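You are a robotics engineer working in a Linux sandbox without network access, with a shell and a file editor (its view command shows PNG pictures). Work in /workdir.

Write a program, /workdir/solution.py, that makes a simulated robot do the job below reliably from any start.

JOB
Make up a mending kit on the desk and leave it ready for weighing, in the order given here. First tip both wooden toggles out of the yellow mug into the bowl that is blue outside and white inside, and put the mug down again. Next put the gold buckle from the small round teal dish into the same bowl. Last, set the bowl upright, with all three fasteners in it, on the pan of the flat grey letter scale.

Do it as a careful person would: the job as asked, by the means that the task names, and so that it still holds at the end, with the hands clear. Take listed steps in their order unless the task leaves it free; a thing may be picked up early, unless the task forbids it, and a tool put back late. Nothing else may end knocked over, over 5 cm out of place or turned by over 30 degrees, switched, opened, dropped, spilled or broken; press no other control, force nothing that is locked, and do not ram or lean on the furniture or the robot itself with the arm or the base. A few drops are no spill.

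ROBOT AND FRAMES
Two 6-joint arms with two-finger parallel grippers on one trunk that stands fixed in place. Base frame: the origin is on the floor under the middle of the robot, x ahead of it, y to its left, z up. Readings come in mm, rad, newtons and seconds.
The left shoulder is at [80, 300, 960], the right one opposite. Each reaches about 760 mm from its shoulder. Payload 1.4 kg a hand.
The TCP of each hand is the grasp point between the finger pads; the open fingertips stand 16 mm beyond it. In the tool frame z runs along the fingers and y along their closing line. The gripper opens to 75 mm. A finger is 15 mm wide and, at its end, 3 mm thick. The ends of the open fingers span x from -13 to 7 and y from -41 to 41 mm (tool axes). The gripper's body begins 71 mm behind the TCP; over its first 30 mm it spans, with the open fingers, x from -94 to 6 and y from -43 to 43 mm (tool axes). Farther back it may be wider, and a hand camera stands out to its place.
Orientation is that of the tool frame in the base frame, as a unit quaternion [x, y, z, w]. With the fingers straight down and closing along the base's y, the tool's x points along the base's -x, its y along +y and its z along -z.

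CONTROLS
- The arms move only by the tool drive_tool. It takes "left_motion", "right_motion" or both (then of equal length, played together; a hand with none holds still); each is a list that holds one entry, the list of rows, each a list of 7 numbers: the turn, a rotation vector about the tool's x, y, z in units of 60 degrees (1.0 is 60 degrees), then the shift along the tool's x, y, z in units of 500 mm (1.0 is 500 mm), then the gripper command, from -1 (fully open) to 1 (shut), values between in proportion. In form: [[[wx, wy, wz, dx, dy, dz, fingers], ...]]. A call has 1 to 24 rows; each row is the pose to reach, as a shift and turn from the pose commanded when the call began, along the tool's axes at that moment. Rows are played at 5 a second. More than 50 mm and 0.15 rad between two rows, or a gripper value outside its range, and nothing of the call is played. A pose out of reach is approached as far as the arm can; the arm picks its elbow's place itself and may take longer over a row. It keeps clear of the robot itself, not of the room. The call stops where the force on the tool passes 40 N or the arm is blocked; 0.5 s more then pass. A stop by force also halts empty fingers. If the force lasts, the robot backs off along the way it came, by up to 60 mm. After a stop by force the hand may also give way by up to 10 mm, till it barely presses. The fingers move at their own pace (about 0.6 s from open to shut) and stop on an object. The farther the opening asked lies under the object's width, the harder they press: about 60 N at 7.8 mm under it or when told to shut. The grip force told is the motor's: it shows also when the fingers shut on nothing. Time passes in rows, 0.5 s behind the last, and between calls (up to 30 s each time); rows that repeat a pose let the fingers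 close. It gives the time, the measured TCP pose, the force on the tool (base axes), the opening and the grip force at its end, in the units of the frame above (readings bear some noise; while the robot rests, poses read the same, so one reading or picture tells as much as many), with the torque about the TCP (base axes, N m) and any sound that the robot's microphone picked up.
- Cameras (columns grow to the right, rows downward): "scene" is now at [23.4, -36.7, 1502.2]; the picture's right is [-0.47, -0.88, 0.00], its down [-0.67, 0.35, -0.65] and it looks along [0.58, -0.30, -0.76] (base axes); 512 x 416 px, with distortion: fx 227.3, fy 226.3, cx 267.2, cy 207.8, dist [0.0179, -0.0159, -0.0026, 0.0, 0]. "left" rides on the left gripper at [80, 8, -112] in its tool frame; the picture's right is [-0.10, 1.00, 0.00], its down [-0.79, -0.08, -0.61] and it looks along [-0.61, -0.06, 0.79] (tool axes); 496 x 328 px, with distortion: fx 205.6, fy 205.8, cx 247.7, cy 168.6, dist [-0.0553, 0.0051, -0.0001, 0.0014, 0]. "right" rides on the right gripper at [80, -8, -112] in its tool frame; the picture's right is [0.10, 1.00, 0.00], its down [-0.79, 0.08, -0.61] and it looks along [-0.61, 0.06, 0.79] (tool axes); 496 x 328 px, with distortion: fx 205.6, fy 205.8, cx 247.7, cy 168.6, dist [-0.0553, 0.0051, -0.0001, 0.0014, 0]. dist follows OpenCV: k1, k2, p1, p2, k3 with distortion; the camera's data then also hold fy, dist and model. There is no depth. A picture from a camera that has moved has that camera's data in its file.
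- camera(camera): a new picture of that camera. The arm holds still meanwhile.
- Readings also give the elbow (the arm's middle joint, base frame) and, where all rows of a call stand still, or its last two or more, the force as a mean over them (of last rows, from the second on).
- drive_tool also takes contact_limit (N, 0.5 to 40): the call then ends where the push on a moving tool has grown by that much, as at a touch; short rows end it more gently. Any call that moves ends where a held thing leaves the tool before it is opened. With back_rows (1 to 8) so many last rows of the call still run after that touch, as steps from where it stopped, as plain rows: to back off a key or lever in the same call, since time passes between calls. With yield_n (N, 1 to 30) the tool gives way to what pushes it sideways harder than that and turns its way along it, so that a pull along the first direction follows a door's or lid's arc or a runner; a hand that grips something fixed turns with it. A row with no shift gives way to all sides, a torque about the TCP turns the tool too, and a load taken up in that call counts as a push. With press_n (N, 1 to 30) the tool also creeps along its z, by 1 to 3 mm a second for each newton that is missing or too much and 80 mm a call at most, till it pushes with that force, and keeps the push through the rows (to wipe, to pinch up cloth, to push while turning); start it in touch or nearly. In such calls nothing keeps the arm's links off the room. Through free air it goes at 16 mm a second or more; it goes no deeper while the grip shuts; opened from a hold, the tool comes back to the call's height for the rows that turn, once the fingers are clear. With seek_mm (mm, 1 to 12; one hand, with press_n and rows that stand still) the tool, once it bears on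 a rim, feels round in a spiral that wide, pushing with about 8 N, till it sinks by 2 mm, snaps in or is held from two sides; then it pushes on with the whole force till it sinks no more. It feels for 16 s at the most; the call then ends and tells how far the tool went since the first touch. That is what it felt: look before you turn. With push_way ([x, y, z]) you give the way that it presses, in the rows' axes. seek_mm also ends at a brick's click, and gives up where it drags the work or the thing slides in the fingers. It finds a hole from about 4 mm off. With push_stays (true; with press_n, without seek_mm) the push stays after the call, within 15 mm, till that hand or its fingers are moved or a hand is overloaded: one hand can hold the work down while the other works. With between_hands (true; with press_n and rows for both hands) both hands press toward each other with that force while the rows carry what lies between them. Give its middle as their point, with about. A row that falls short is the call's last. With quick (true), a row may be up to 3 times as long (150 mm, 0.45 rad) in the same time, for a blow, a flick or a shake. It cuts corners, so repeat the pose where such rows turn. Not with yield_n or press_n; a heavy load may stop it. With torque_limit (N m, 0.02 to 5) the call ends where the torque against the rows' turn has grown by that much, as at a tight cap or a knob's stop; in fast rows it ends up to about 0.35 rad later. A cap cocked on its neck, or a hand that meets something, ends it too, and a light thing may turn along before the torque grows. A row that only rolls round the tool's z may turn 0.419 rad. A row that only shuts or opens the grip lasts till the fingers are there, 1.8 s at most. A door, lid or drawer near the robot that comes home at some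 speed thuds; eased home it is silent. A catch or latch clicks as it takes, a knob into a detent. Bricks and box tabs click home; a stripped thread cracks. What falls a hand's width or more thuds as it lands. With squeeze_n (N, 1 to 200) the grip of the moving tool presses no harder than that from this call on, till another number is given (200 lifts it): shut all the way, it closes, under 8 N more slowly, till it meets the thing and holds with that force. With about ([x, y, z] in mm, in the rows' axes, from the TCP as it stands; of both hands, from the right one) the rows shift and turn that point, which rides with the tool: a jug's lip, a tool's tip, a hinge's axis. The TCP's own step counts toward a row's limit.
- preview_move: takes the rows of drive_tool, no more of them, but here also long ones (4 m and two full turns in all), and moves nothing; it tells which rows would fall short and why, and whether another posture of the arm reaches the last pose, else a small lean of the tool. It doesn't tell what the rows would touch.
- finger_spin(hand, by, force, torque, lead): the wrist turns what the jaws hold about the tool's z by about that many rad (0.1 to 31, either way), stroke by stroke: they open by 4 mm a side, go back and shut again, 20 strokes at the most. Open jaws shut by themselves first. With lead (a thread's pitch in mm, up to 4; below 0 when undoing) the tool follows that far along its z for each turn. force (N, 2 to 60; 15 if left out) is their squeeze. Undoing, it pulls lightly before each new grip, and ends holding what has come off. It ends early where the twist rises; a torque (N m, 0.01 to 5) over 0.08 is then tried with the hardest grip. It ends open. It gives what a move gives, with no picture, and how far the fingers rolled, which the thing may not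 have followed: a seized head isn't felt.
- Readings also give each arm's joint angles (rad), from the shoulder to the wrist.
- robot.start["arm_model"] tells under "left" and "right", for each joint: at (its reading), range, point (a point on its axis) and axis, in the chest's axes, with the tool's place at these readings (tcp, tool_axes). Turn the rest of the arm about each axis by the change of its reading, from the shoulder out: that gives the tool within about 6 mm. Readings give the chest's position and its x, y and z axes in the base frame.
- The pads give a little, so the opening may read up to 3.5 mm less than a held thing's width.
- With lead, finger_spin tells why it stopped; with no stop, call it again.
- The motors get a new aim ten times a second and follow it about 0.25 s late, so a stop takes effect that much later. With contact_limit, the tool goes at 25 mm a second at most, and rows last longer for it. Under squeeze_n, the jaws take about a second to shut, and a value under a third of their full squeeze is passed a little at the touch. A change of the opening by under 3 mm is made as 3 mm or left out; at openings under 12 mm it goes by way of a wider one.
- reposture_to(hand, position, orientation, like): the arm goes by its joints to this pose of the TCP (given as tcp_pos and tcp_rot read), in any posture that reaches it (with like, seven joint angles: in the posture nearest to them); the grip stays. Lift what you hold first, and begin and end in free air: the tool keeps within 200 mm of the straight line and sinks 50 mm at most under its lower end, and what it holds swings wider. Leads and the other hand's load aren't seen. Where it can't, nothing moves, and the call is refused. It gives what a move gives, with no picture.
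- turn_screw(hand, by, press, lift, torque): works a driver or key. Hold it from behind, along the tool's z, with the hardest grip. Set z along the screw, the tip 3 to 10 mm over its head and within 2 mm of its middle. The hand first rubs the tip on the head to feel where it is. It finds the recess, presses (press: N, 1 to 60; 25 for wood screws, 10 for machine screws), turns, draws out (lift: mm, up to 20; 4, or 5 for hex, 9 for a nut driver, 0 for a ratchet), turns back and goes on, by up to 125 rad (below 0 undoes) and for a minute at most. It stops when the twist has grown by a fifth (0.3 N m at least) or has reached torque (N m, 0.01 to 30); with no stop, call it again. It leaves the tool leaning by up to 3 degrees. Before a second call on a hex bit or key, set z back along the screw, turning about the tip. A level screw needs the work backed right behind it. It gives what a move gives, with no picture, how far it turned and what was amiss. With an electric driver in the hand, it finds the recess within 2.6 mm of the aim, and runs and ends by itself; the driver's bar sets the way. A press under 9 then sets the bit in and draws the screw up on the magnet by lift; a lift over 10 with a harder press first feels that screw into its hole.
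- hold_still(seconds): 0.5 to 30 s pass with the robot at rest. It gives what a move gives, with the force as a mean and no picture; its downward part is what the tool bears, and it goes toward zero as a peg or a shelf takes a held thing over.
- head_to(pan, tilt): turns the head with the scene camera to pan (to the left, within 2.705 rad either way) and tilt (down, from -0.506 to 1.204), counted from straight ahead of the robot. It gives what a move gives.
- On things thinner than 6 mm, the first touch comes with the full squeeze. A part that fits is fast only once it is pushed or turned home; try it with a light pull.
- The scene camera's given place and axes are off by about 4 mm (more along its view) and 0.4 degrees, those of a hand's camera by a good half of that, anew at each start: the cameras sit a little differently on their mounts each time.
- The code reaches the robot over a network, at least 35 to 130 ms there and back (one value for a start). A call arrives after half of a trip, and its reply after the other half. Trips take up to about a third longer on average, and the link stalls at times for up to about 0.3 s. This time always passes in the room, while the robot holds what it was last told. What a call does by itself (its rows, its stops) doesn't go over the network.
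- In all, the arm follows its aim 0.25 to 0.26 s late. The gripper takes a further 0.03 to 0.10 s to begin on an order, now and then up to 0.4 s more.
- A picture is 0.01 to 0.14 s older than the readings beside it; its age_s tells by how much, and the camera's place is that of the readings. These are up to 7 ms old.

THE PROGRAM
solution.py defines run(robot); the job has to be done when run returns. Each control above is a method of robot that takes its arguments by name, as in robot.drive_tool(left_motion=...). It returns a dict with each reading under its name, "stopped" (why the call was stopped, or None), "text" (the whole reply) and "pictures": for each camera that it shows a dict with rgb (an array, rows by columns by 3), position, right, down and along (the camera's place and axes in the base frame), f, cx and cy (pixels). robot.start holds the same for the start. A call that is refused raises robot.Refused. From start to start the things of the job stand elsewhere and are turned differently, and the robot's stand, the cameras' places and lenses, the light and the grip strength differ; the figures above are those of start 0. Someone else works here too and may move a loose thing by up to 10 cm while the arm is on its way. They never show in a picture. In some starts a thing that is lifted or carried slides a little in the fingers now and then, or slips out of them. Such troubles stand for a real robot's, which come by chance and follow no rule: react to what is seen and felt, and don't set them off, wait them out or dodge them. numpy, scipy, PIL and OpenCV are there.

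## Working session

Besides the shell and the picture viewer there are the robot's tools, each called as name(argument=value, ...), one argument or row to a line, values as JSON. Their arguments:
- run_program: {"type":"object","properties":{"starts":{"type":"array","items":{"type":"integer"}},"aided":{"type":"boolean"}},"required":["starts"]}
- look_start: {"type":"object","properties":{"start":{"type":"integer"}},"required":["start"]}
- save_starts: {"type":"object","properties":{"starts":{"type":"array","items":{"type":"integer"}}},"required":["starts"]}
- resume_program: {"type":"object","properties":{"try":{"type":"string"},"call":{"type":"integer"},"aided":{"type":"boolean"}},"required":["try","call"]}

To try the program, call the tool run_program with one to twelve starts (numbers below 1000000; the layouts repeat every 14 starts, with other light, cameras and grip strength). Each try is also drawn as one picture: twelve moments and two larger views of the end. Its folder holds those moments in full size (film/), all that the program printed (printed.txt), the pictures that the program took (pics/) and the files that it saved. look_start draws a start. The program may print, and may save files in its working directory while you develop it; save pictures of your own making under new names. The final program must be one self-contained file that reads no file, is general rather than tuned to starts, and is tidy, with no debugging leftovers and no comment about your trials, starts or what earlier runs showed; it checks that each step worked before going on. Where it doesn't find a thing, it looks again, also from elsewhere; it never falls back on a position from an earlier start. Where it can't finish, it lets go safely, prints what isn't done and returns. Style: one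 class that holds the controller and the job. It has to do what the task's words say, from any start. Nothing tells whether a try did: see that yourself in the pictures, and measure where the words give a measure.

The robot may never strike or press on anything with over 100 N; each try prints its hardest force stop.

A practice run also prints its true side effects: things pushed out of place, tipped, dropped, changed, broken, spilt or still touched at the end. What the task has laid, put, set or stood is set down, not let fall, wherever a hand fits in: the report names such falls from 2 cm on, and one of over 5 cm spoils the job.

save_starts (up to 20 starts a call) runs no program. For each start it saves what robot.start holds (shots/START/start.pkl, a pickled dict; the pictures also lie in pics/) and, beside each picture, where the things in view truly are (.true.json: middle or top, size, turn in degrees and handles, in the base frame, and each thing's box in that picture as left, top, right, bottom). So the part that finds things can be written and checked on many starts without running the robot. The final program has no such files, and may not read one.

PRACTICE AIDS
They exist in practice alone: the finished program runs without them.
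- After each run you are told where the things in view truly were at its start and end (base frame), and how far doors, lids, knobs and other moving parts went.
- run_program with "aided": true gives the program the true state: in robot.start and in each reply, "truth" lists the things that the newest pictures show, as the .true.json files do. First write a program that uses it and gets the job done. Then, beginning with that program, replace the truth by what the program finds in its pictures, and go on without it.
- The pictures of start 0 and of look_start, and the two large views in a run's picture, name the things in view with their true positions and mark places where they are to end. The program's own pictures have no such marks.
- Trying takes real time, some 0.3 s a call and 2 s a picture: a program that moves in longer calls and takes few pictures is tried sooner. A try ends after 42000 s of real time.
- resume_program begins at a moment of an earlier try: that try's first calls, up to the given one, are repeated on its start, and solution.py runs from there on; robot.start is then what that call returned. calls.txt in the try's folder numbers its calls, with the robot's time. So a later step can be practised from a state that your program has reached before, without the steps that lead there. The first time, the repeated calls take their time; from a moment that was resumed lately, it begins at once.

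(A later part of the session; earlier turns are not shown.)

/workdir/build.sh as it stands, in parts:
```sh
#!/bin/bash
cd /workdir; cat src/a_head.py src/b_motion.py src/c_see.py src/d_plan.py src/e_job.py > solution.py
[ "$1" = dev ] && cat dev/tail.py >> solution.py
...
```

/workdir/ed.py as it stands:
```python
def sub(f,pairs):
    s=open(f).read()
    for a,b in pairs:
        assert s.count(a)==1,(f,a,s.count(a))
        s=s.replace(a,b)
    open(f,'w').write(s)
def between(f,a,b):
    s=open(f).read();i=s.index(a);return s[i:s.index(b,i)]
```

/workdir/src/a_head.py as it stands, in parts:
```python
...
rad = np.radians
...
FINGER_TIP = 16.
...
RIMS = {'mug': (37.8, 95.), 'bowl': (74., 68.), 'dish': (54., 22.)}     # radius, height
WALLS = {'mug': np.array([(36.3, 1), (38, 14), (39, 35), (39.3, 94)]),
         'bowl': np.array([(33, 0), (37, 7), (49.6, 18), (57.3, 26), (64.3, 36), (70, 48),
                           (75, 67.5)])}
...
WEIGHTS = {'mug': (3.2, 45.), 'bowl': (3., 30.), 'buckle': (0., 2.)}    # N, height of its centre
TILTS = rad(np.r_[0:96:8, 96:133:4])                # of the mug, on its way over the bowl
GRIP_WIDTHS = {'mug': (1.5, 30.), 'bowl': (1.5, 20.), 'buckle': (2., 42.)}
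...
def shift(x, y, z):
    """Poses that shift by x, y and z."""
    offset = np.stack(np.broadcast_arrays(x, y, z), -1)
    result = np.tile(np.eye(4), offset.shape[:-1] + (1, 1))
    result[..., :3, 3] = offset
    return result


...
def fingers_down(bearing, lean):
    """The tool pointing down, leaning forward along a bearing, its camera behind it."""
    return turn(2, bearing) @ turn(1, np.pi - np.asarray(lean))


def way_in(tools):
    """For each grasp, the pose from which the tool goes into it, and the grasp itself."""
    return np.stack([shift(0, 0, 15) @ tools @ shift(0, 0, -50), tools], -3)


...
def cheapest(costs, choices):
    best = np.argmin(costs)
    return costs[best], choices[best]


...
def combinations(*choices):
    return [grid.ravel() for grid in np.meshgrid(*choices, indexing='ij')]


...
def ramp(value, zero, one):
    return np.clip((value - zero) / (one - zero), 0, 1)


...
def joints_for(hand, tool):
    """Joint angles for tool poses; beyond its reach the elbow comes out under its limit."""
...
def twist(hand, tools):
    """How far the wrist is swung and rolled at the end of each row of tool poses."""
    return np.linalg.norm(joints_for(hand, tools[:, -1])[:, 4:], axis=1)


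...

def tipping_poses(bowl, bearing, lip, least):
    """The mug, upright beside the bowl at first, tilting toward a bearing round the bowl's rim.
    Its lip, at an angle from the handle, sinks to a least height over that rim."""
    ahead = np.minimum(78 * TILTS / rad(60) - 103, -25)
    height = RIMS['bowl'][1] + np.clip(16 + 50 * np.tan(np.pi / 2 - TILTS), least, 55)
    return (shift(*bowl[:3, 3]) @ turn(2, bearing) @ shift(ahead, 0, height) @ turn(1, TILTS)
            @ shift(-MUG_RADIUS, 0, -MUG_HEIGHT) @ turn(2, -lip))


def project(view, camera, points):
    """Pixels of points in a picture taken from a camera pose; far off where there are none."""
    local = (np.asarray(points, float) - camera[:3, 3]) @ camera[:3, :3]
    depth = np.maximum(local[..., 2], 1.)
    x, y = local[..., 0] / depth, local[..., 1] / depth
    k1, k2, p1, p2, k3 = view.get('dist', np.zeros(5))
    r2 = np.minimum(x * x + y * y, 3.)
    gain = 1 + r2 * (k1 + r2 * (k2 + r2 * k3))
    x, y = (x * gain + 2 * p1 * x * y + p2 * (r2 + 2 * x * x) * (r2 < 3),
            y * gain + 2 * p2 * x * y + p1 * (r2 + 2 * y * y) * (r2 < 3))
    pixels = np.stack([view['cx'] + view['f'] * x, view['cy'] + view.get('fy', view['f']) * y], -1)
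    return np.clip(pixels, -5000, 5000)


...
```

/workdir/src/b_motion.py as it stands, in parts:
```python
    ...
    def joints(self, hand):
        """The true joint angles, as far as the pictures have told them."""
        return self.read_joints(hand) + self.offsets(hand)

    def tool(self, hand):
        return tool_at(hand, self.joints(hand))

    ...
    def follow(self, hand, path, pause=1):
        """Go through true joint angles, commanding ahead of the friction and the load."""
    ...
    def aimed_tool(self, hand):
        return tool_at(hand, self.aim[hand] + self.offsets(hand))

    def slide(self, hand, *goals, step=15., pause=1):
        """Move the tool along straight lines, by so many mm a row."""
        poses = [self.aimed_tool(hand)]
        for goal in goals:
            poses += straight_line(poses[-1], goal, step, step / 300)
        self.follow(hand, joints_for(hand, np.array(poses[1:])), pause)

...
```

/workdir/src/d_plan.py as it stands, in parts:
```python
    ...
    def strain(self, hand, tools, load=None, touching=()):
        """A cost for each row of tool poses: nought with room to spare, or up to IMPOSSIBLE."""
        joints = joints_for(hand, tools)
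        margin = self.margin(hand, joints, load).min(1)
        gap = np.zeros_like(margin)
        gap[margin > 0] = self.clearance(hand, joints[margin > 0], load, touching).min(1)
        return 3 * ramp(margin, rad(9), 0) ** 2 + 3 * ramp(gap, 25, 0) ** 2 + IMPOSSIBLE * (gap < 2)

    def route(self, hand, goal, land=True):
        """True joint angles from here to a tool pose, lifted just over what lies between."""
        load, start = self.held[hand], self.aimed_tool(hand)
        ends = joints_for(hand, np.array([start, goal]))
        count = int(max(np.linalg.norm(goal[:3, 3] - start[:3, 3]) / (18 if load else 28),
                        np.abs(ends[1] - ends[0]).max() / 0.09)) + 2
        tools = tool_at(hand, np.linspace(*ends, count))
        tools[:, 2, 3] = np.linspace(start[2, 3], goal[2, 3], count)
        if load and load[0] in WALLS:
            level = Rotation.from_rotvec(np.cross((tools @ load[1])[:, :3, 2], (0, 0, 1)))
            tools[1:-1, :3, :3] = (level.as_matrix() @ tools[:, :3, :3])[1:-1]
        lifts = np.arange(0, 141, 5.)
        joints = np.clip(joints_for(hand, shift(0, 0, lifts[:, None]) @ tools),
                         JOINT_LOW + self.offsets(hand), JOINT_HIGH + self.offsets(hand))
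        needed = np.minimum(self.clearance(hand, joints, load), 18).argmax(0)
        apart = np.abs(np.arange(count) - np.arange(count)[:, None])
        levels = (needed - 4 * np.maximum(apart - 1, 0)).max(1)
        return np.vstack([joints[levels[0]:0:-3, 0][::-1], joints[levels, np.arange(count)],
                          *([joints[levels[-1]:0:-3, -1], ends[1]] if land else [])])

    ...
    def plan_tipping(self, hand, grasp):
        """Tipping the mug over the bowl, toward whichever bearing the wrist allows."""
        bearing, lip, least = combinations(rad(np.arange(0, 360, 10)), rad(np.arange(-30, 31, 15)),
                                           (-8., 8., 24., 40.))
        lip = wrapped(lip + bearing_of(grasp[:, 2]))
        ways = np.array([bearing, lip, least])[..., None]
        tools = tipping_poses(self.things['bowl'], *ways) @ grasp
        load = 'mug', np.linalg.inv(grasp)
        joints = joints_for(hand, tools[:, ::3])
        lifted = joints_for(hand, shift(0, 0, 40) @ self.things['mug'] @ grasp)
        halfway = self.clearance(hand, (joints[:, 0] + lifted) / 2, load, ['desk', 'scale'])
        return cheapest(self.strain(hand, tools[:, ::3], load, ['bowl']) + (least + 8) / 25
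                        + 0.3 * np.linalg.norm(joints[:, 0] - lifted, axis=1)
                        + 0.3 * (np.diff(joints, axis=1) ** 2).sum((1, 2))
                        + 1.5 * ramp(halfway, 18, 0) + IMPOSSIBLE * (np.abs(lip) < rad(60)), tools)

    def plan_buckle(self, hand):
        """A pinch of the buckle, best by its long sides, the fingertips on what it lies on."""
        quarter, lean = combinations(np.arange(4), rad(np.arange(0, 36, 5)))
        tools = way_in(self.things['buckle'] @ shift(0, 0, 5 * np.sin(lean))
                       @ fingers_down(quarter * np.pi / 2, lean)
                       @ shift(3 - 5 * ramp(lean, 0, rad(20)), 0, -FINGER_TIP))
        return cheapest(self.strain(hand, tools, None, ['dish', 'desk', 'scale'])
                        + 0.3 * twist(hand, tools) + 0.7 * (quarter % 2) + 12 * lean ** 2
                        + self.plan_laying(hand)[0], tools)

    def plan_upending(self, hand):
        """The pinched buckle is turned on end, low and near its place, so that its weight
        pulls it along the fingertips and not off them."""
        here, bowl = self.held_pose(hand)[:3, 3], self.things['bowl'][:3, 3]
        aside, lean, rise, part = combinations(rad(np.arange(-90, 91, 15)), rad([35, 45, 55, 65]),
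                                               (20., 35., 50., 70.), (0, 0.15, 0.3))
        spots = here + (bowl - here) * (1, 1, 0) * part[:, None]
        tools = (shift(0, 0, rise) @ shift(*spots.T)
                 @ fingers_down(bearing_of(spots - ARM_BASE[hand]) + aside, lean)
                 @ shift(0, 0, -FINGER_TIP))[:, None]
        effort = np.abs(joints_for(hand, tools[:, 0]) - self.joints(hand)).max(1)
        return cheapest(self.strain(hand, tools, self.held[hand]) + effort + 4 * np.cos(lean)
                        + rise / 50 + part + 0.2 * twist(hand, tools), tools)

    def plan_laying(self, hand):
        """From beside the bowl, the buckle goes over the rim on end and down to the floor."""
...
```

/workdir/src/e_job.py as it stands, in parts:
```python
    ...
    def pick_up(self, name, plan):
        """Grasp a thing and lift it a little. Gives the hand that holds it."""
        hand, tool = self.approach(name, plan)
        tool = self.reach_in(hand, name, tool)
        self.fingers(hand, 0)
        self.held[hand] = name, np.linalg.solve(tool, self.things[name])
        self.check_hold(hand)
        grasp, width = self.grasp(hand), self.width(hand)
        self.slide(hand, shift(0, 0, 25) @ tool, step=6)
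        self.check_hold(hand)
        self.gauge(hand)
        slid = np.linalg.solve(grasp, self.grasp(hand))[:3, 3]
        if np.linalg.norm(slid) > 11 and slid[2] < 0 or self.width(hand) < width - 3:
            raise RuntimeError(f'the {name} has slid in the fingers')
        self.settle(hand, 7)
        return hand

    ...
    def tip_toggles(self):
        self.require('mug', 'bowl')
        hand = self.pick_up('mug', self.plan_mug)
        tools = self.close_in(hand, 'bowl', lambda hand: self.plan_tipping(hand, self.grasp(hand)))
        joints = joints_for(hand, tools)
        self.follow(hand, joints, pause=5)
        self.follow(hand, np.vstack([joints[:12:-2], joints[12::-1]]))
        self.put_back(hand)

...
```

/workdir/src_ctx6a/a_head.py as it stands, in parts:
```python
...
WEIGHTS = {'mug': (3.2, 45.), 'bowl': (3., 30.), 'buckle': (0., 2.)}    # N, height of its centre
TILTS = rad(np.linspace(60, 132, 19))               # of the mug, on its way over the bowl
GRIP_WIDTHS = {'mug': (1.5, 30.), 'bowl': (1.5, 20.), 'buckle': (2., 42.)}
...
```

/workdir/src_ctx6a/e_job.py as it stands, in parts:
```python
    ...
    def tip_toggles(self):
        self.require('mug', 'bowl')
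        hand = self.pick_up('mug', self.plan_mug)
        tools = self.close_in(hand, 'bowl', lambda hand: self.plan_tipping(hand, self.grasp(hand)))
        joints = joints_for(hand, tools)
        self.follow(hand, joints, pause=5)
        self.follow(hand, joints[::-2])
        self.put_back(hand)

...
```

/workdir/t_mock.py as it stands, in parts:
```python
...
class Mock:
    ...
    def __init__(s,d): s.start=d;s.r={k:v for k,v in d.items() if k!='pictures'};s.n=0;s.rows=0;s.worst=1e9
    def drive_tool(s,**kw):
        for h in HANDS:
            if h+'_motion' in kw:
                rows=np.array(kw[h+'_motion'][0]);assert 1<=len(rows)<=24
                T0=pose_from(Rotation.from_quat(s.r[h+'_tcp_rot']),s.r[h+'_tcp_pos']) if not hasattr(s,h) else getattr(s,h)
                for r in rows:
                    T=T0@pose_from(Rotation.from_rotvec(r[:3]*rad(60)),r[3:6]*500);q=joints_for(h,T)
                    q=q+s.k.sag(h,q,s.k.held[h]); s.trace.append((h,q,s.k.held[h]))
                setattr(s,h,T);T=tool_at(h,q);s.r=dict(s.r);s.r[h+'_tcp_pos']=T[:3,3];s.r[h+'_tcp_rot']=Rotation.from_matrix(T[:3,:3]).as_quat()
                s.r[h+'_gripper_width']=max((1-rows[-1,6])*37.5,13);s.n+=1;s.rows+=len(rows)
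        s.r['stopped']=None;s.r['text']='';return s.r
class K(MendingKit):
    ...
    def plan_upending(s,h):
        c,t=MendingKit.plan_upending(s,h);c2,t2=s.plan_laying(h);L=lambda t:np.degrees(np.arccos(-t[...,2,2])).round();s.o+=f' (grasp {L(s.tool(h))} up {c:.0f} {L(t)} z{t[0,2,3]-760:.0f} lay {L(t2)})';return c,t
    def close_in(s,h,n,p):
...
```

```bash
cd /workdir && python3 - <<'E'
from ed import *
o='src_ctx6a/'
f='src/a_head.py'
sub(f,[("TILTS = rad(np.r_[0:96:8, 96:133:4])                #","TILTS = rad(np.linspace(60, 132, 19))               #"),
 (between(f,'def tipping_poses','def project'),between(o+'a_head.py','def tipping_poses','def project'))])
f='src/d_plan.py'
sub(f,[(between(f,"        joints = joints_for(hand, tools[:, ::3])","    def plan_buckle"),between(o+'d_plan.py',"        joints = joints_for(hand, tools[:, ::3])","    def plan_buckle")),
("if load and load[0] in WALLS:","if load and load[0] == 'bowl':")])
f='src/e_job.py'
sub(f,[("        self.follow(hand, np.vstack([joints[:12:-2], joints[12::-1]]))\n","        self.follow(hand, joints[::-2])\n"),
("""        hand = self.pick_up('mug', self.plan_mug)
""","""        hand = self.pick_up('mug', self.plan_mug)
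        self.slide(hand, shift(0, 0, RIMS['bowl'][1] + 10 - LIFT) @ self.aimed_tool(hand), pause=0)
"""),
("shift(0, 0, 25) @ tool, step=6","shift(0, 0, LIFT) @ tool, step=6")])
sub('src/a_head.py',[("TILTS = rad(","LIFT = 25.                                          # of a thing, to try the hold\nTILTS = rad(")])
sub('t_mock.py',[("    def drive_tool(s,**kw):","    def reposture_to(s,**kw): return s.r\n    def drive_tool(s,**kw):")])
f='src/d_plan.py'
sub(f,[(between(f,"    def plan_buckle","    def plan_upending"),'''    def plan_buckle(self, hand):
        """A pinch of the buckle, best by its long sides, the fingertips on what it lies on.
        The farther the hand leans back here, the more upright it can carry the buckle."""
        quarter, lean = combinations(np.arange(4), rad(np.arange(-20, 36, 5)))
        tools = way_in(self.things['buckle'] @ shift(0, 0, 5 * np.abs(np.sin(lean)))
                       @ fingers_down(quarter * np.pi / 2, lean)
                       @ shift(3 - 5 * ramp(lean, 0, rad(20)), 0, -FINGER_TIP))
        return cheapest(self.strain(hand, tools, None, ['dish', 'desk', 'scale'])
                        + 0.3 * twist(hand, tools) + 0.7 * (quarter % 2)
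                        + 3 * (lean + rad(20)) ** 2 + self.plan_laying(hand)[0], tools)

''')])
sub('t_mock.py',[("(grasp {L(s.tool(h))}","(grasp {np.degrees(np.arcsin(-s.tool(h)[2,0])):.0f}")])
E
python3 t_mock.py | grep -v "stands on"
```

```text
0  [22,25] [28,24] mug:right [16,21,z109] {tip cost 1.2 lipz 60 way 88} [13,21,z108] [21,23] [22,20] [40,14] buckle:right (grasp -5 up 5 [55.] z77 lay [72. 72. 55. 38.]) [24,16,z75] [23,14,z110] [20,20] [33,21] [35,20] bowl:right [14,7,z36] [45,12] 86 450 1.4s
1  [22,18] [24,18] mug:right [11,21,z125] {tip cost 1.6 lipz 60 way 291} [12,20,z124] [17,16] [27,16] [26,14] buckle:right (grasp -20 up 4 [55.] z78 lay [72. 72. 55. 38.]) [21,16,z75] [23,12,z110] [19,16] [34,16] [25,12] bowl:right [12,7,z66] [43,13] 94 491 1.4s
2  [22,21] [25,21] mug:right [10,15,z101] {tip cost 2.3 lipz 60 way 112} [13,15,z101] [17,19] [22,19] [30,11] buckle:right (grasp 10 up 4 [45.] z64 lay [72. 72. 55. 38.]) [23,11,z60] [23,13,z110] [19,19] [34,19] [27,15] bowl:right [13,5,z36] [35,10] 95 474 1.4s
3  [21,27] [25,15] mug:right [15,3,z120] {tip cost 2.3 lipz 60 way 328} [20,1,z127] [16,11] [36,11] [40,7] buckle:left (grasp 5 up 4 [55.] z76 lay [72. 72. 55. 38.]) [24,8,z74] [23,17,z110] [26,9] [31,9] [25,20] bowl:right [13,5,z36] [35,12] 91 511 1.3s
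4  [22,6] [23,8] mug:left [13,12,z112] {tip cost 4.9 lipz 108 way 238} [17,15,z112] [26,19] [25,8] [40,8] buckle:left (grasp -20 up 5 [55.] z76 lay [72. 72. 55. 38.]) [20,10,z68] [19,9,z104] [19,19] [34,19] [26,17] bowl:left [17,13,z39] [26,11] 91 513 1.9s
5  [22,16] [26,16] mug:right [16,10,z109] {tip cost 1.5 lipz 60 way 92} [13,10,z106] [21,18] [23,18] [40,9] buckle:right (grasp 0 up 4 [55.] z77 lay [72. 72. 55. 38.]) [23,11,z76] [22,10,z110] [19,18] [34,18] [25,11] bowl:right [13,9,z36] [21,5] 87 467 1.3s
6  [50,7] [26,7] mug:left [16,9,z105] {tip cost 1.9 lipz 60 way 91} [12,9,z105] [20,10] [22,10] [40,11] buckle:left (grasp 5 up 4 [55.] z77 lay [72. 72. 55. 38.]) [24,12,z75] [23,14,z110] [18,10] [19,10] [25,22] bowl:right [12,5,z82] [24,6] 95 496 1.3s
7  [59,8] [32,8] mug:right [16,11,z110] {tip cost 2.1 lipz 60 way 118} [12,11,z100] [20,11] [22,11] [37,12] buckle:right (grasp 15 up 4 [55.] z77 lay [72. 72. 55. 38.]) [24,11,z72] [24,17,z108] [18,11] [29,11] [27,21] bowl:left [14,6,z36] [35,10] 101 499 1.4s
8  [22,19] [25,19] mug:right [9,14,z101] {tip cost 2.1 lipz 60 way 54} [13,14,z106] [17,16] [26,16] [39,6] buckle:right (grasp 5 up 4 [55.] z75 lay [72. 72. 55. 38.]) [24,7,z74] [23,12,z110] [19,16] [34,16] [25,13] bowl:right [13,8,z72] [20,4] 91 477 1.3s
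9  [21,7] [23,7] mug:right [16,12,z109] {tip cost 1.6 lipz 60 way 68} [12,11,z105] [17,12] [22,12] [40,10] buckle:right (grasp 5 up 4 [55.] z76 lay [72. 72. 55. 38.]) [24,11,z75] [21,14,z108] [18,12] [31,12] [28,13] bowl:left [13,5,z60] [35,9] 97 497 1.3s
10  [25,22] [27,6] mug:right [10,11,z120] {tip cost 1.8 lipz 60 way 308} [13,8,z125] [18,6] [21,13] [40,7] buckle:left (grasp -15 up 4 [55.] z78 lay [72. 72. 55. 38.]) [22,15,z74] [19,9,z103] [19,6] [20,6] [25,9] bowl:right [16,9,z44] [43,10] 92 540 1.6s
11  [22,20] [27,20] mug:right [16,22,z109] {tip cost 1.6 lipz 60 way 98} [13,22,z108] [20,20] [23,20] [40,14] buckle:right (grasp 0 up 4 [65.] z90 lay [72. 72. 55. 38.]) [20,15,z91] [23,12,z111] [20,20] [34,20] [27,14] bowl:right [13,7,z37] [35,11] 87 452 1.3s
12  [59,8] [32,8] mug:right [16,12,z109] {tip cost 2.5 lipz 60 way 52} [12,12,z110] [16,6] [23,6] [31,7] buckle:right (grasp 10 up 4 [55.] z75 lay [72. 72. 55. 38.]) [24,6,z73] [23,20,z110] [18,6] [30,6] [26,14] bowl:left [14,7,z37] [43,13] 101 499 1.2s
13  [45,13] [29,13] mug:left [15,14,z105] {tip cost 1.6 lipz 60 way 117} [12,14,z100] [17,9] [21,9] [34,12] buckle:left (grasp 0 up 4 [55.] z77 lay [72. 72. 55. 38.]) [23,14,z76] [22,11,z109] [20,9] [18,9] [29,17] bowl:right [16,13,z61] [43,9] 93 501 1.5s
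```

```bash
cd /workdir && ls && cat build.sh && wc -l src/*.py && ./build.sh dev && wc -l solution.py
```

```text
brief.sh
build.sh
dev
ed.py
mk_resume.py
mk_steps.py
mk_steps1.py
mont.py
pics
replay.py
runs
shots
show.py
solution.py
src
src_ctx4
src_ctx6a
start0
t_area.py
t_buck.py
t_dbg.py
t_err.py
t_err2.py
t_g2.py
t_gauge.py
t_geo.py
t_gold.py
t_hand.py
t_in.py
t_keep.py
t_lay.py
t_log.py
t_loss.py
t_m4.py
t_mock.py
t_mugness.py
t_off.py
t_p4.py
t_plan.py
t_plan2.py
t_plan3.py
t_prof.py
t_rep.py
t_scene.py
t_seq.py
t_starts.py
t_sync.py
t_yaw.py
truth.py
v
#!/bin/bash
cd /workdir; cat src/a_head.py src/b_motion.py src/c_see.py src/d_plan.py src/e_job.py > solution.py
[ "$1" = dev ] && cat dev/tail.py >> solution.py
python3 -c "import ast;ast.parse(open('/workdir/solution.py').read())" && wc -l solution.py
  342 src/a_head.py
  121 src/b_motion.py
  416 src/c_see.py
  201 src/d_plan.py
  331 src/e_job.py
 1411 total
1511 solution.py
1511 solution.py
```

```bash
cd /workdir && cat src/a_head.py src/b_motion.py
```

```text
"""Make up a mending kit: toggles and buckle into the bowl, the bowl onto the scale.

Lengths are in mm and angles in rad. Poses are 4 x 4 matrices in the base frame. The frame of
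a thing has its origin under the thing's middle and z upward; the mug's x points to its handle.
"""
import contextlib

import cv2
import numpy as np
from scipy.spatial.transform import Rotation

rad = np.radians
HANDS = ('left', 'right')

# The arms. Joints are counted as on the right arm, the wrist's swing from its middle.
ARM_BASE = {'left': np.array([60., 300., 960.]), 'right': np.array([60., -300., 960.])}
JOINT_AXES = (2, 1, 1, 1, 0, 2)
LINKS = np.array([[20., 0, 0], [0, 0, 264], [-60, 0, 245], [0, 0, 74], [0, 0, 0],
                  [43.9, 0, 166.2]])
JOINT_LOW = np.array([-2.5, -1.535, 0.42, -1.535, -1.535, -2.059])
JOINT_HIGH = np.array([2.5, 2.059, 3.054, 1.535, 1.535, 2.059])
STIFFNESS = np.array([80e3, 80e3, 80e3, 10e3, 10e3, 10e3])      # N mm per rad
FRICTION_PLAY = rad([0.18, 0.5, 0.4, 0.45, 0.25, 0.3])
OFFSET_SPREAD = rad([1.3, 1.1, 1.3, 2.5, 2.2, 3.5])             # of true against read angles
FULL_OPENING, WORK_OPENING = 75., 46.
FINGER_TIP = 16.
HAND_CAMERA = np.array([80., 0., -112.])
HAND_BALLS = np.array([(x, y, -86, 16) for x in (-9, -44, -79) for y in (-38, 0, 38)]
                      + [(-44, 0, -125, 36), (-44, 0, -166, 42), (80, 0, -112, 26),
                         (40, 0, -108, 14)], float)              # x, y, z, radius in tool axes
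FINGER_BALLS = np.array([(-3., 4, 9, 7), (-3, 6, -15, 9), (-22, 6, -15, 9), (-3, 10, -45, 10),
                         (-50, 10, -45, 10)])                   # y counted from the pad
PLATE_FRONT, PLATE_TOP = 165., 835.                             # the plate that bears the arms
BASE_RADIUS, BASE_TOP = 60., 1010.

# The things.
DESK = 760.
LITTER = 20.                                        # room for small things that lie about
RIMS = {'mug': (37.8, 95.), 'bowl': (74., 68.), 'dish': (54., 22.)}     # radius, height
WALLS = {'mug': np.array([(36.3, 1), (38, 14), (39, 35), (39.3, 94)]),
         'bowl': np.array([(33, 0), (37, 7), (49.6, 18), (57.3, 26), (64.3, 36), (70, 48),
                           (75, 67.5)])}
INNER_COLOURS = {'mug': 'plain', 'bowl': 'plain', 'dish': 'teal'}
OUTER_COLOURS = {'mug': 'yellow', 'bowl': 'navy'}
MUG_RADIUS, MUG_HEIGHT = 39., 95.
YAWS = rad(np.arange(0, 360, 2))                    # the ways that the mug's handle may point
HANDLE = np.array([(40., 70), (52, 80), (63, 74), (71, 55), (66, 35), (54, 20), (40, 14)])
BOWL_FLOOR, DISH_FLOOR = 7., 4.
BUCKLE_SIZE = (32., 24.)
TOGGLE_AREA, BUCKLE_AREA = 260., 300.               # as they show from above, in square mm
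SCALE_SIZE, SCALE_HEIGHT, PAN_SHIFT = (220., 170.), 18., 18.
WEIGHTS = {'mug': (3.2, 45.), 'bowl': (3., 30.), 'buckle': (0., 2.)}    # N, height of its centre
LIFT = 25.                                          # of a thing, to try the hold
TILTS = rad(np.linspace(60, 132, 19))               # of the mug, on its way over the bowl
GRIP_WIDTHS = {'mug': (1.5, 30.), 'bowl': (1.5, 20.), 'buckle': (2., 42.)}
IMPOSSIBLE = 100.                                   # the cost of a plan that cannot be followed

# Where the estimate keeps the error of each camera and the place of each round thing.
SLOTS = {'scene': np.arange(0, 6), 'left': np.arange(6, 12), 'right': np.arange(12, 18),
         'mug': np.arange(18, 20), 'bowl': np.arange(20, 22), 'dish': np.arange(22, 24)}


def turn(axis, angle):
    """Poses that turn about the x, y or z axis (0, 1, 2), one for each angle."""
    angle = np.asarray(angle, float)
    result = np.tile(np.eye(4), angle.shape + (1, 1))
    i, j = (axis + 1) % 3, (axis + 2) % 3
    result[..., i, i] = result[..., j, j] = np.cos(angle)
    result[..., j, i] = np.sin(angle)
    result[..., i, j] = -np.sin(angle)
    return result


def shift(x, y, z):
    """Poses that shift by x, y and z."""
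    offset = np.stack(np.broadcast_arrays(x, y, z), -1)
    result = np.tile(np.eye(4), offset.shape[:-1] + (1, 1))
    result[..., :3, 3] = offset
    return result


def pose_from(rotation, position):
    result = shift(*position)
    result[:3, :3] = rotation.as_matrix()
    return result


def nudged(error):
    """The pose of a small shift and turn, given as six numbers."""
    return pose_from(Rotation.from_rotvec(error[3:]), error[:3])


def rotation_vector(pose):
    return Rotation.from_matrix(pose[:3, :3]).as_rotvec()


def straight_line(start, goal, longest, widest):
    """Poses that lead from a start to a goal, in steps of a longest shift and a widest turn."""
    change = np.linalg.solve(start, goal)
    whole = np.r_[change[:3, 3], rotation_vector(change)]
    count = int(max(np.linalg.norm(whole[:3]) / longest, np.linalg.norm(whole[3:]) / widest)) + 1
    return [start @ nudged(whole * (i + 1) / count) for i in range(count)]


def fingers_down(bearing, lean):
    """The tool pointing down, leaning forward along a bearing, its camera behind it."""
    return turn(2, bearing) @ turn(1, np.pi - np.asarray(lean))


def way_in(tools):
    """For each grasp, the pose from which the tool goes into it, and the grasp itself."""
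    return np.stack([shift(0, 0, 15) @ tools @ shift(0, 0, -50), tools], -3)


def way_down(tools, height):
    return np.stack([shift(0, 0, height) @ tools, tools], -3)


def cheapest(costs, choices):
    best = np.argmin(costs)
    return costs[best], choices[best]


def other_than(hand):
    return HANDS[hand == 'left']


def carried(pose, points):
    """Points given in a pose's frame, in the base frame."""
    return points @ np.swapaxes(pose[..., :3, :3], -1, -2) + pose[..., None, :3, 3]


def ring(radius, height, count=24):
    angle = np.linspace(0, 2 * np.pi, count, endpoint=False)
    return np.stack([radius * np.cos(angle), radius * np.sin(angle), np.full(count, height)], 1)


def combinations(*choices):
    return [grid.ravel() for grid in np.meshgrid(*choices, indexing='ij')]


def bearing_of(vector):
    return np.arctan2(vector[..., 1], vector[..., 0])


def elevation(vector):
    return np.arctan2(vector[2], np.hypot(*vector[:2]))


def wrapped(angle):
    return (angle + np.pi) % (2 * np.pi) - np.pi


def ramp(value, zero, one):
    return np.clip((value - zero) / (one - zero), 0, 1)


def corner_distance(beside, above):
    """Distance from a solid, given how far points lie beside it and above it."""
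    return (np.hypot(np.maximum(beside, 0), np.maximum(above, 0))
            + np.minimum(np.maximum(beside, above), 0))


def arm_frames(hand, joints):
    """The frames of the six joints and of the tool."""
    frames, frame = [], shift(*ARM_BASE[hand])
    for i, axis in enumerate(JOINT_AXES):
        frames.append(frame @ turn(axis, joints[..., i]))
        frame = frames[-1] @ shift(*LINKS[i])
    return frames + [frame]


def tool_at(hand, joints):
    return arm_frames(hand, joints)[-1]


def joints_for(hand, tool):
    """Joint angles for tool poses; beyond its reach the elbow comes out under its limit."""
    x_axis, y_axis, z_axis = (tool[..., :3, i] for i in range(3))
    wrist = tool[..., :3, 3] - tool[..., :3, :3] @ LINKS[5] - ARM_BASE[hand]
    base = np.arctan2(wrist[..., 1], wrist[..., 0])
    cos, sin = np.cos(base), np.sin(base)
    swing = np.arcsin(np.clip(z_axis[..., 0] * sin - z_axis[..., 1] * cos, -1, 1))
    pitch = np.arctan2(z_axis[..., 0] * cos + z_axis[..., 1] * sin, z_axis[..., 2])
    out = np.hypot(wrist[..., 0], wrist[..., 1]) - LINKS[0, 0] - LINKS[3, 2] * np.sin(pitch)
    up = wrist[..., 2] - LINKS[3, 2] * np.cos(pitch)
    upper, fore = np.linalg.norm(LINKS[1:3], axis=1)
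    bend = np.arccos(np.clip((out ** 2 + up ** 2 - upper ** 2 - fore ** 2) / (2 * upper * fore),
                             -1, 1))
    shoulder = np.arctan2(out, up) - np.arctan2(fore * np.sin(bend), upper + fore * np.cos(bend))
    elbow = bend - np.arctan2(LINKS[2, 0], LINKS[2, 2])
    swing_axis = np.stack([np.cos(pitch) * cos, np.cos(pitch) * sin, -np.sin(pitch)], -1)
    roll = np.arctan2(-(swing_axis * y_axis).sum(-1), (swing_axis * x_axis).sum(-1))
    return np.stack([base, shoulder, elbow, wrapped(pitch - shoulder - elbow), swing, roll], -1)


def twist(hand, tools):
    """How far the wrist is swung and rolled at the end of each row of tool poses."""
    return np.linalg.norm(joints_for(hand, tools[:, -1])[:, 4:], axis=1)


def outline(name):
    """Points on the outside of a thing, in its own frame."""
    if name == 'mug':
        rings = [ring(MUG_RADIUS, z, 16) for z in np.linspace(0, MUG_HEIGHT, 4)]
        return np.vstack(rings + [np.insert(HANDLE[1:-1] + (5, 0), 1, 0, axis=1)])
    if name == 'bowl':
        return np.vstack([ring(radius, z, 20) for radius, z in WALLS[name]])
    return ring(np.hypot(*BUCKLE_SIZE) / 2, 0, 8)


def wall_line(name, eye):
    """A closed line round the part of a vessel's outer wall that shows from a point."""
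    radii, heights = WALLS[name].T
    run, end = (np.arange(18) + 0.5) / 9 - 1, np.ones(18)
    z = np.interp(np.r_[-end, run, end, -run], (-1, 1), heights[[0, -1]])
    radius, flare = (np.interp(z, heights, part) for part in (radii, np.gradient(radii, heights)))
    half = np.arccos(np.clip((radius + flare * (eye[2] - z)) / np.hypot(*eye[:2]), -0.9, 0.9))
    angle = bearing_of(eye) + half * np.r_[run, end, -run, -end]
    return np.stack([radius * np.cos(angle), radius * np.sin(angle), z], 1)


def lines_of(name, eye):
    """The closed lines that a round thing shows from a point in its frame, by their colours."""
    radius, height = RIMS[name]
    slope, lines = elevation(eye - (0, 0, height)), {}
    if slope > rad(11):
        lines[INNER_COLOURS[name]] = ring(radius, height, 72)
    if name in WALLS and slope < rad(55 if name == 'mug' else 14) and np.linalg.norm(eye) < 450:
        lines[OUTER_COLOURS[name]] = wall_line(name, eye)
    return lines


def bowl_grasp(side, lean):
    """The tool with its pads flat on the bowl's wall, leaning along it to one side (1 or -1)."""
    return (shift(69.5, -7 * side, 52) @ turn(1, rad(15) - 0.09 * lean)
            @ fingers_down(side * np.pi / 2, lean))


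def tipping_poses(bowl, bearing, lip, least):
    """The mug tilting toward a bearing over the bowl. Its lip, at an angle from the handle,
    sinks with its wall just above the bowl's rim, down to a least height over that rim."""
    height = bowl[2, 3] + RIMS['bowl'][1] + np.maximum(16 + 50 / np.tan(TILTS), least)
    return (shift(bowl[0, 3], bowl[1, 3], height) @ turn(2, bearing) @ shift(-25, 0, 0)
            @ turn(1, TILTS) @ shift(-MUG_RADIUS, 0, -MUG_HEIGHT) @ turn(2, -lip))


def project(view, camera, points):
    """Pixels of points in a picture taken from a camera pose; far off where there are none."""
    local = (np.asarray(points, float) - camera[:3, 3]) @ camera[:3, :3]
    depth = np.maximum(local[..., 2], 1.)
    x, y = local[..., 0] / depth, local[..., 1] / depth
    k1, k2, p1, p2, k3 = view.get('dist', np.zeros(5))
    r2 = np.minimum(x * x + y * y, 3.)
    gain = 1 + r2 * (k1 + r2 * (k2 + r2 * k3))
    x, y = (x * gain + 2 * p1 * x * y + p2 * (r2 + 2 * x * x) * (r2 < 3),
            y * gain + 2 * p2 * x * y + p1 * (r2 + 2 * y * y) * (r2 < 3))
    pixels = np.stack([view['cx'] + view['f'] * x, view['cy'] + view.get('fy', view['f']) * y], -1)
    return np.clip(pixels, -5000, 5000)


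def sample(image, pixels):
    """An image's values at a two-dimensional array of pixels; zero outside of it."""
    return cv2.remap(image, pixels.astype(np.float32), None, cv2.INTER_LINEAR)


def paint(image, pixels, value):
    """Fill the convex hull of some pixels."""
    hull = cv2.convexHull(np.round(pixels * 16).astype(np.int32))
    cv2.fillConvexPoly(image, hull, value, shift=4)


def colour_layers(rgb):
    """How much each pixel belongs to each colour, with the cast judged from the wood in view."""
    smooth = cv2.GaussianBlur(rgb.astype(np.float32), (0, 0), 0.7)
    red, blue = (np.log((smooth[..., i] + 6) / (smooth[..., 1] + 6)) for i in (0, 2))
    wood = (red > 0.25) & (red < 0.75) & (blue < -0.3) & (blue > -0.9)
    if wood.mean() > 0.05:
        red -= np.clip(np.median(red[wood]) - 0.43, -0.1, 0.1)
        blue -= np.clip(np.median(blue[wood]) + 0.54, -0.12, 0.12)
    return {
        'smooth': smooth,
        'light': np.log(smooth[..., 1] + 6),
        'red': red,
        'blue': blue,
        'plain': (ramp(red, 0.28, 0.17) * ramp(red, -0.22, -0.12)
                  * ramp(blue, -0.62, -0.42) * ramp(blue, 0.2, 0.08)),
        'yellow': (ramp(-blue - 1.3 * red, 0.15, 0.4) * ramp(red, -0.05, 0.05)
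                   * ramp(blue, -0.45, -0.6)),
        'teal': ramp(red, -0.08, -0.22) * ramp(blue, -0.45, -0.3) * ramp(blue, 0.3, 0.15),
        'navy': ramp(blue, -0.25, 0.1),
        'wood': ramp(red, 0.17, 0.28) * ramp(-blue - 1.3 * red, 0.5, 0.25),
        'gold': np.clip(-blue - np.maximum(1.3 * red, -0.7 * red), -0.5, 1.),
    }


def stencil(half, step, angle=0.):
    """Coordinates of a square grid, along and across a direction."""
    count = int(np.ceil(half / step))
    x, y = np.mgrid[-count:count + 1, -count:count + 1] * float(step)
    return x * np.cos(angle) + y * np.sin(angle), y * np.cos(angle) - x * np.sin(angle)


def beyond(size, along, across):
    """How far points lie outside of a rectangle round the origin."""
    return np.maximum(np.abs(along) - size[0] / 2, np.abs(across) - size[1] / 2)


def share(layer, free, shape, doubt=0.12):
    """At each place, the mean of a layer under a shape; lower where little of that is seen."""
    kernel = (shape / shape.sum()).astype(np.float32)
    total, seen = (cv2.filter2D(image, -1, kernel, borderType=cv2.BORDER_CONSTANT)
                   for image in (layer * free, free))
    return total / (seen + doubt) * (1 + doubt)


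def peak(score):
    return np.unravel_index(np.argmax(score), score.shape)


class MendingKit:
    """The controller and the job. A step that goes wrong raises RuntimeError and is redone."""

    def __init__(self, robot):
        self.robot = robot
        self.reading = robot.start
        spread = np.concatenate([[4, 4, 6], [0.007] * 3, OFFSET_SPREAD, OFFSET_SPREAD, [1e3] * 6])
        self.estimate = np.zeros(len(spread))
        self.covariance = np.diag(spread ** 2)
        self.things = {}                # poses of the things as last seen or set down
        self.held = dict.fromkeys(HANDS)        # name of a held thing and its pose in the tool
        self.buckle_in_dish = shift(0, 0, DISH_FLOOR)       # None while it lies elsewhere
        self.handle_signs = np.zeros(len(YAWS))     # what speaks for each of YAWS
        self.sent = {hand: self.read_tool(hand) for hand in HANDS}
        self.aim = {hand: self.read_joints(hand) for hand in HANDS}
        self.home = dict(self.aim)
        self.opening = {hand: min(self.width(hand), FULL_OPENING) for hand in HANDS}
        self.play = {hand: np.zeros(6) for hand in HANDS}
        self.trim = {hand: np.zeros(6) for hand in HANDS}
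        self.looked_from = dict(self.aim)
        self.at_work = set()            # hands that have left their first place
        self.mishaps = dict.fromkeys(HANDS, 0)      # how often a hand has failed in this step

    # ------------------------------------------------------------------ readings and motion

    def read_tool(self, hand):
        return pose_from(Rotation.from_quat(self.reading[hand + '_tcp_rot']),
                         self.reading[hand + '_tcp_pos'])

    def read_joints(self, hand):
        return joints_for(hand, self.read_tool(hand))

    def width(self, hand):
        return self.reading[hand + '_gripper_width']

    def offsets(self, hand):
        return self.estimate[SLOTS[hand]]

    def joints(self, hand):
        """The true joint angles, as far as the pictures have told them."""
        return self.read_joints(hand) + self.offsets(hand)

    def tool(self, hand):
        return tool_at(hand, self.joints(hand))

    def sag(self, hand, joints, load):
        """How far the joints give way under a held thing."""
        if load is None:
            return np.zeros_like(joints)
        weight, height = WEIGHTS[load[0]]
        *frames, tool = arm_frames(hand, joints)
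        centre = (tool @ load[1] @ shift(0, 0, height))[..., :3, 3]
        torques = [(np.cross(centre - frame[..., :3, 3], (0, 0, -weight))
                    * frame[..., :3, axis]).sum(-1) for frame, axis in zip(frames, JOINT_AXES)]
        return np.stack(torques, -1) / STIFFNESS

    def send(self, hand, commands):
        """Play commanded joint angles as rows, one each and more where they lie far apart."""
        poses = [self.sent[hand]]
        for goal in tool_at(hand, np.clip(commands, JOINT_LOW - (0, 0, 0.08, 0, 0, 0), JOINT_HIGH)):
            poses += straight_line(poses[-1], goal, 48, 0.145)
        fingers = 1 - 2 * self.opening[hand] / FULL_OPENING
        for batch in np.array_split(np.array(poses[1:]), (len(poses) + 18) // 20):
            rows = [[*map(float, rotation_vector(step) / rad(60)), *map(float, step[:3, 3] / 500),
                     float(fingers)] for step in np.linalg.solve(self.sent[hand], batch)]
            self.reading = self.robot.drive_tool(**{hand + '_motion': [rows]})
            self.sent[hand] = batch[-1]
            trouble = self.reading['stopped'] or next(
                (line for line in self.reading['text'].splitlines() if 'out of reach' in line), None)
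            if trouble:
                self.take_up_stop(hand)
                raise RuntimeError(f'the {hand} arm stopped: {trouble}')

    def take_up_stop(self, hand):
        """Go on from where the arm has come to rest. A stop makes that the commanded pose; at
        the end of its reach, the arm still hangs under the command by its load."""
        load = None if self.reading['stopped'] else self.held[hand]
        self.aim[hand] = self.read_joints(hand)
        self.play[hand], self.trim[hand] = np.zeros(6), np.zeros(6)
        self.sent[hand] = tool_at(hand, self.aim[hand] - self.sag(hand, self.aim[hand], load))

    def anchor(self, hand):
        """Command the present pose outright, so that further rows count from a known one."""
        pose = self.sent[hand]
        with contextlib.suppress(self.robot.Refused):
            self.reading = self.robot.reposture_to(
                hand=hand, position=pose[:3, 3].tolist(),
                orientation=Rotation.from_matrix(pose[:3, :3]).as_quat().tolist(),
                like=list(map(float, self.reading[hand + '_joint angles'])))

    def follow(self, hand, path, pause=1):
        """Go through true joint angles, commanding ahead of the friction and the load."""
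        path = np.vstack([path] + [path[-1]] * pause)
        sags = self.sag(hand, path, self.held[hand])
        commands = []
        for joints, sag in zip(path - self.offsets(hand), sags):
            change = joints - self.aim[hand]
            self.play[hand] = np.clip(self.play[hand] + change / 2, -FRICTION_PLAY, FRICTION_PLAY)
            self.trim[hand] = self.trim[hand] * np.exp(-np.abs(change) / 0.3)
            self.aim[hand] = joints
            commands.append(joints - sag + self.play[hand] + self.trim[hand])
        self.send(hand, np.array(commands))

    def aimed_tool(self, hand):
        return tool_at(hand, self.aim[hand] + self.offsets(hand))

    def slide(self, hand, *goals, step=15., pause=1):
        """Move the tool along straight lines, by so many mm a row."""
        poses = [self.aimed_tool(hand)]
        for goal in goals:
            poses += straight_line(poses[-1], goal, step, step / 300)
        self.follow(hand, joints_for(hand, np.array(poses[1:])), pause)

    def lag(self, hand):
        """Where the tool is, counted from where it is aimed."""
        return (self.tool(hand) - self.aimed_tool(hand))[:3, 3]

    def settle(self, hand, tolerance=2.5):
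        """Work off what is left between the aim and the readings: first the play that friction
        gives a joint, then, once the joint is free to follow, the rest."""
        for _ in range(4):
            if np.linalg.norm(self.lag(hand)) < tolerance:
                return
            left_over = self.aim[hand] - self.read_joints(hand)
            play = np.clip(self.play[hand] + 4 * left_over, -FRICTION_PLAY, FRICTION_PLAY)
            following = np.abs(play - self.play[hand]) < 0.4 * FRICTION_PLAY
            self.trim[hand] = np.clip(self.trim[hand] + 0.8 * left_over * following, -0.04, 0.04)
            self.play[hand] = play
            self.follow(hand, [self.aim[hand] + self.offsets(hand)])

    def touch_down(self, hand):
        """Go down till the fingertips bear on something, as the tool's lag tells."""
        for _ in range(5):
            missing = 11 - self.lag(hand)[2]
            if missing < 2:
                return
            self.slide(hand, shift(0, 0, -min(missing, 9)) @ self.aimed_tool(hand), step=4)
        raise RuntimeError(f'the {hand} hand feels nothing under its fingers')

    def fingers(self, hand, opening, pause=3):
        """Open or shut the gripper where it is."""
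        self.opening[hand] = opening
        self.send(hand, np.tile(joints_for(hand, self.sent[hand]), (pause, 1)))
```

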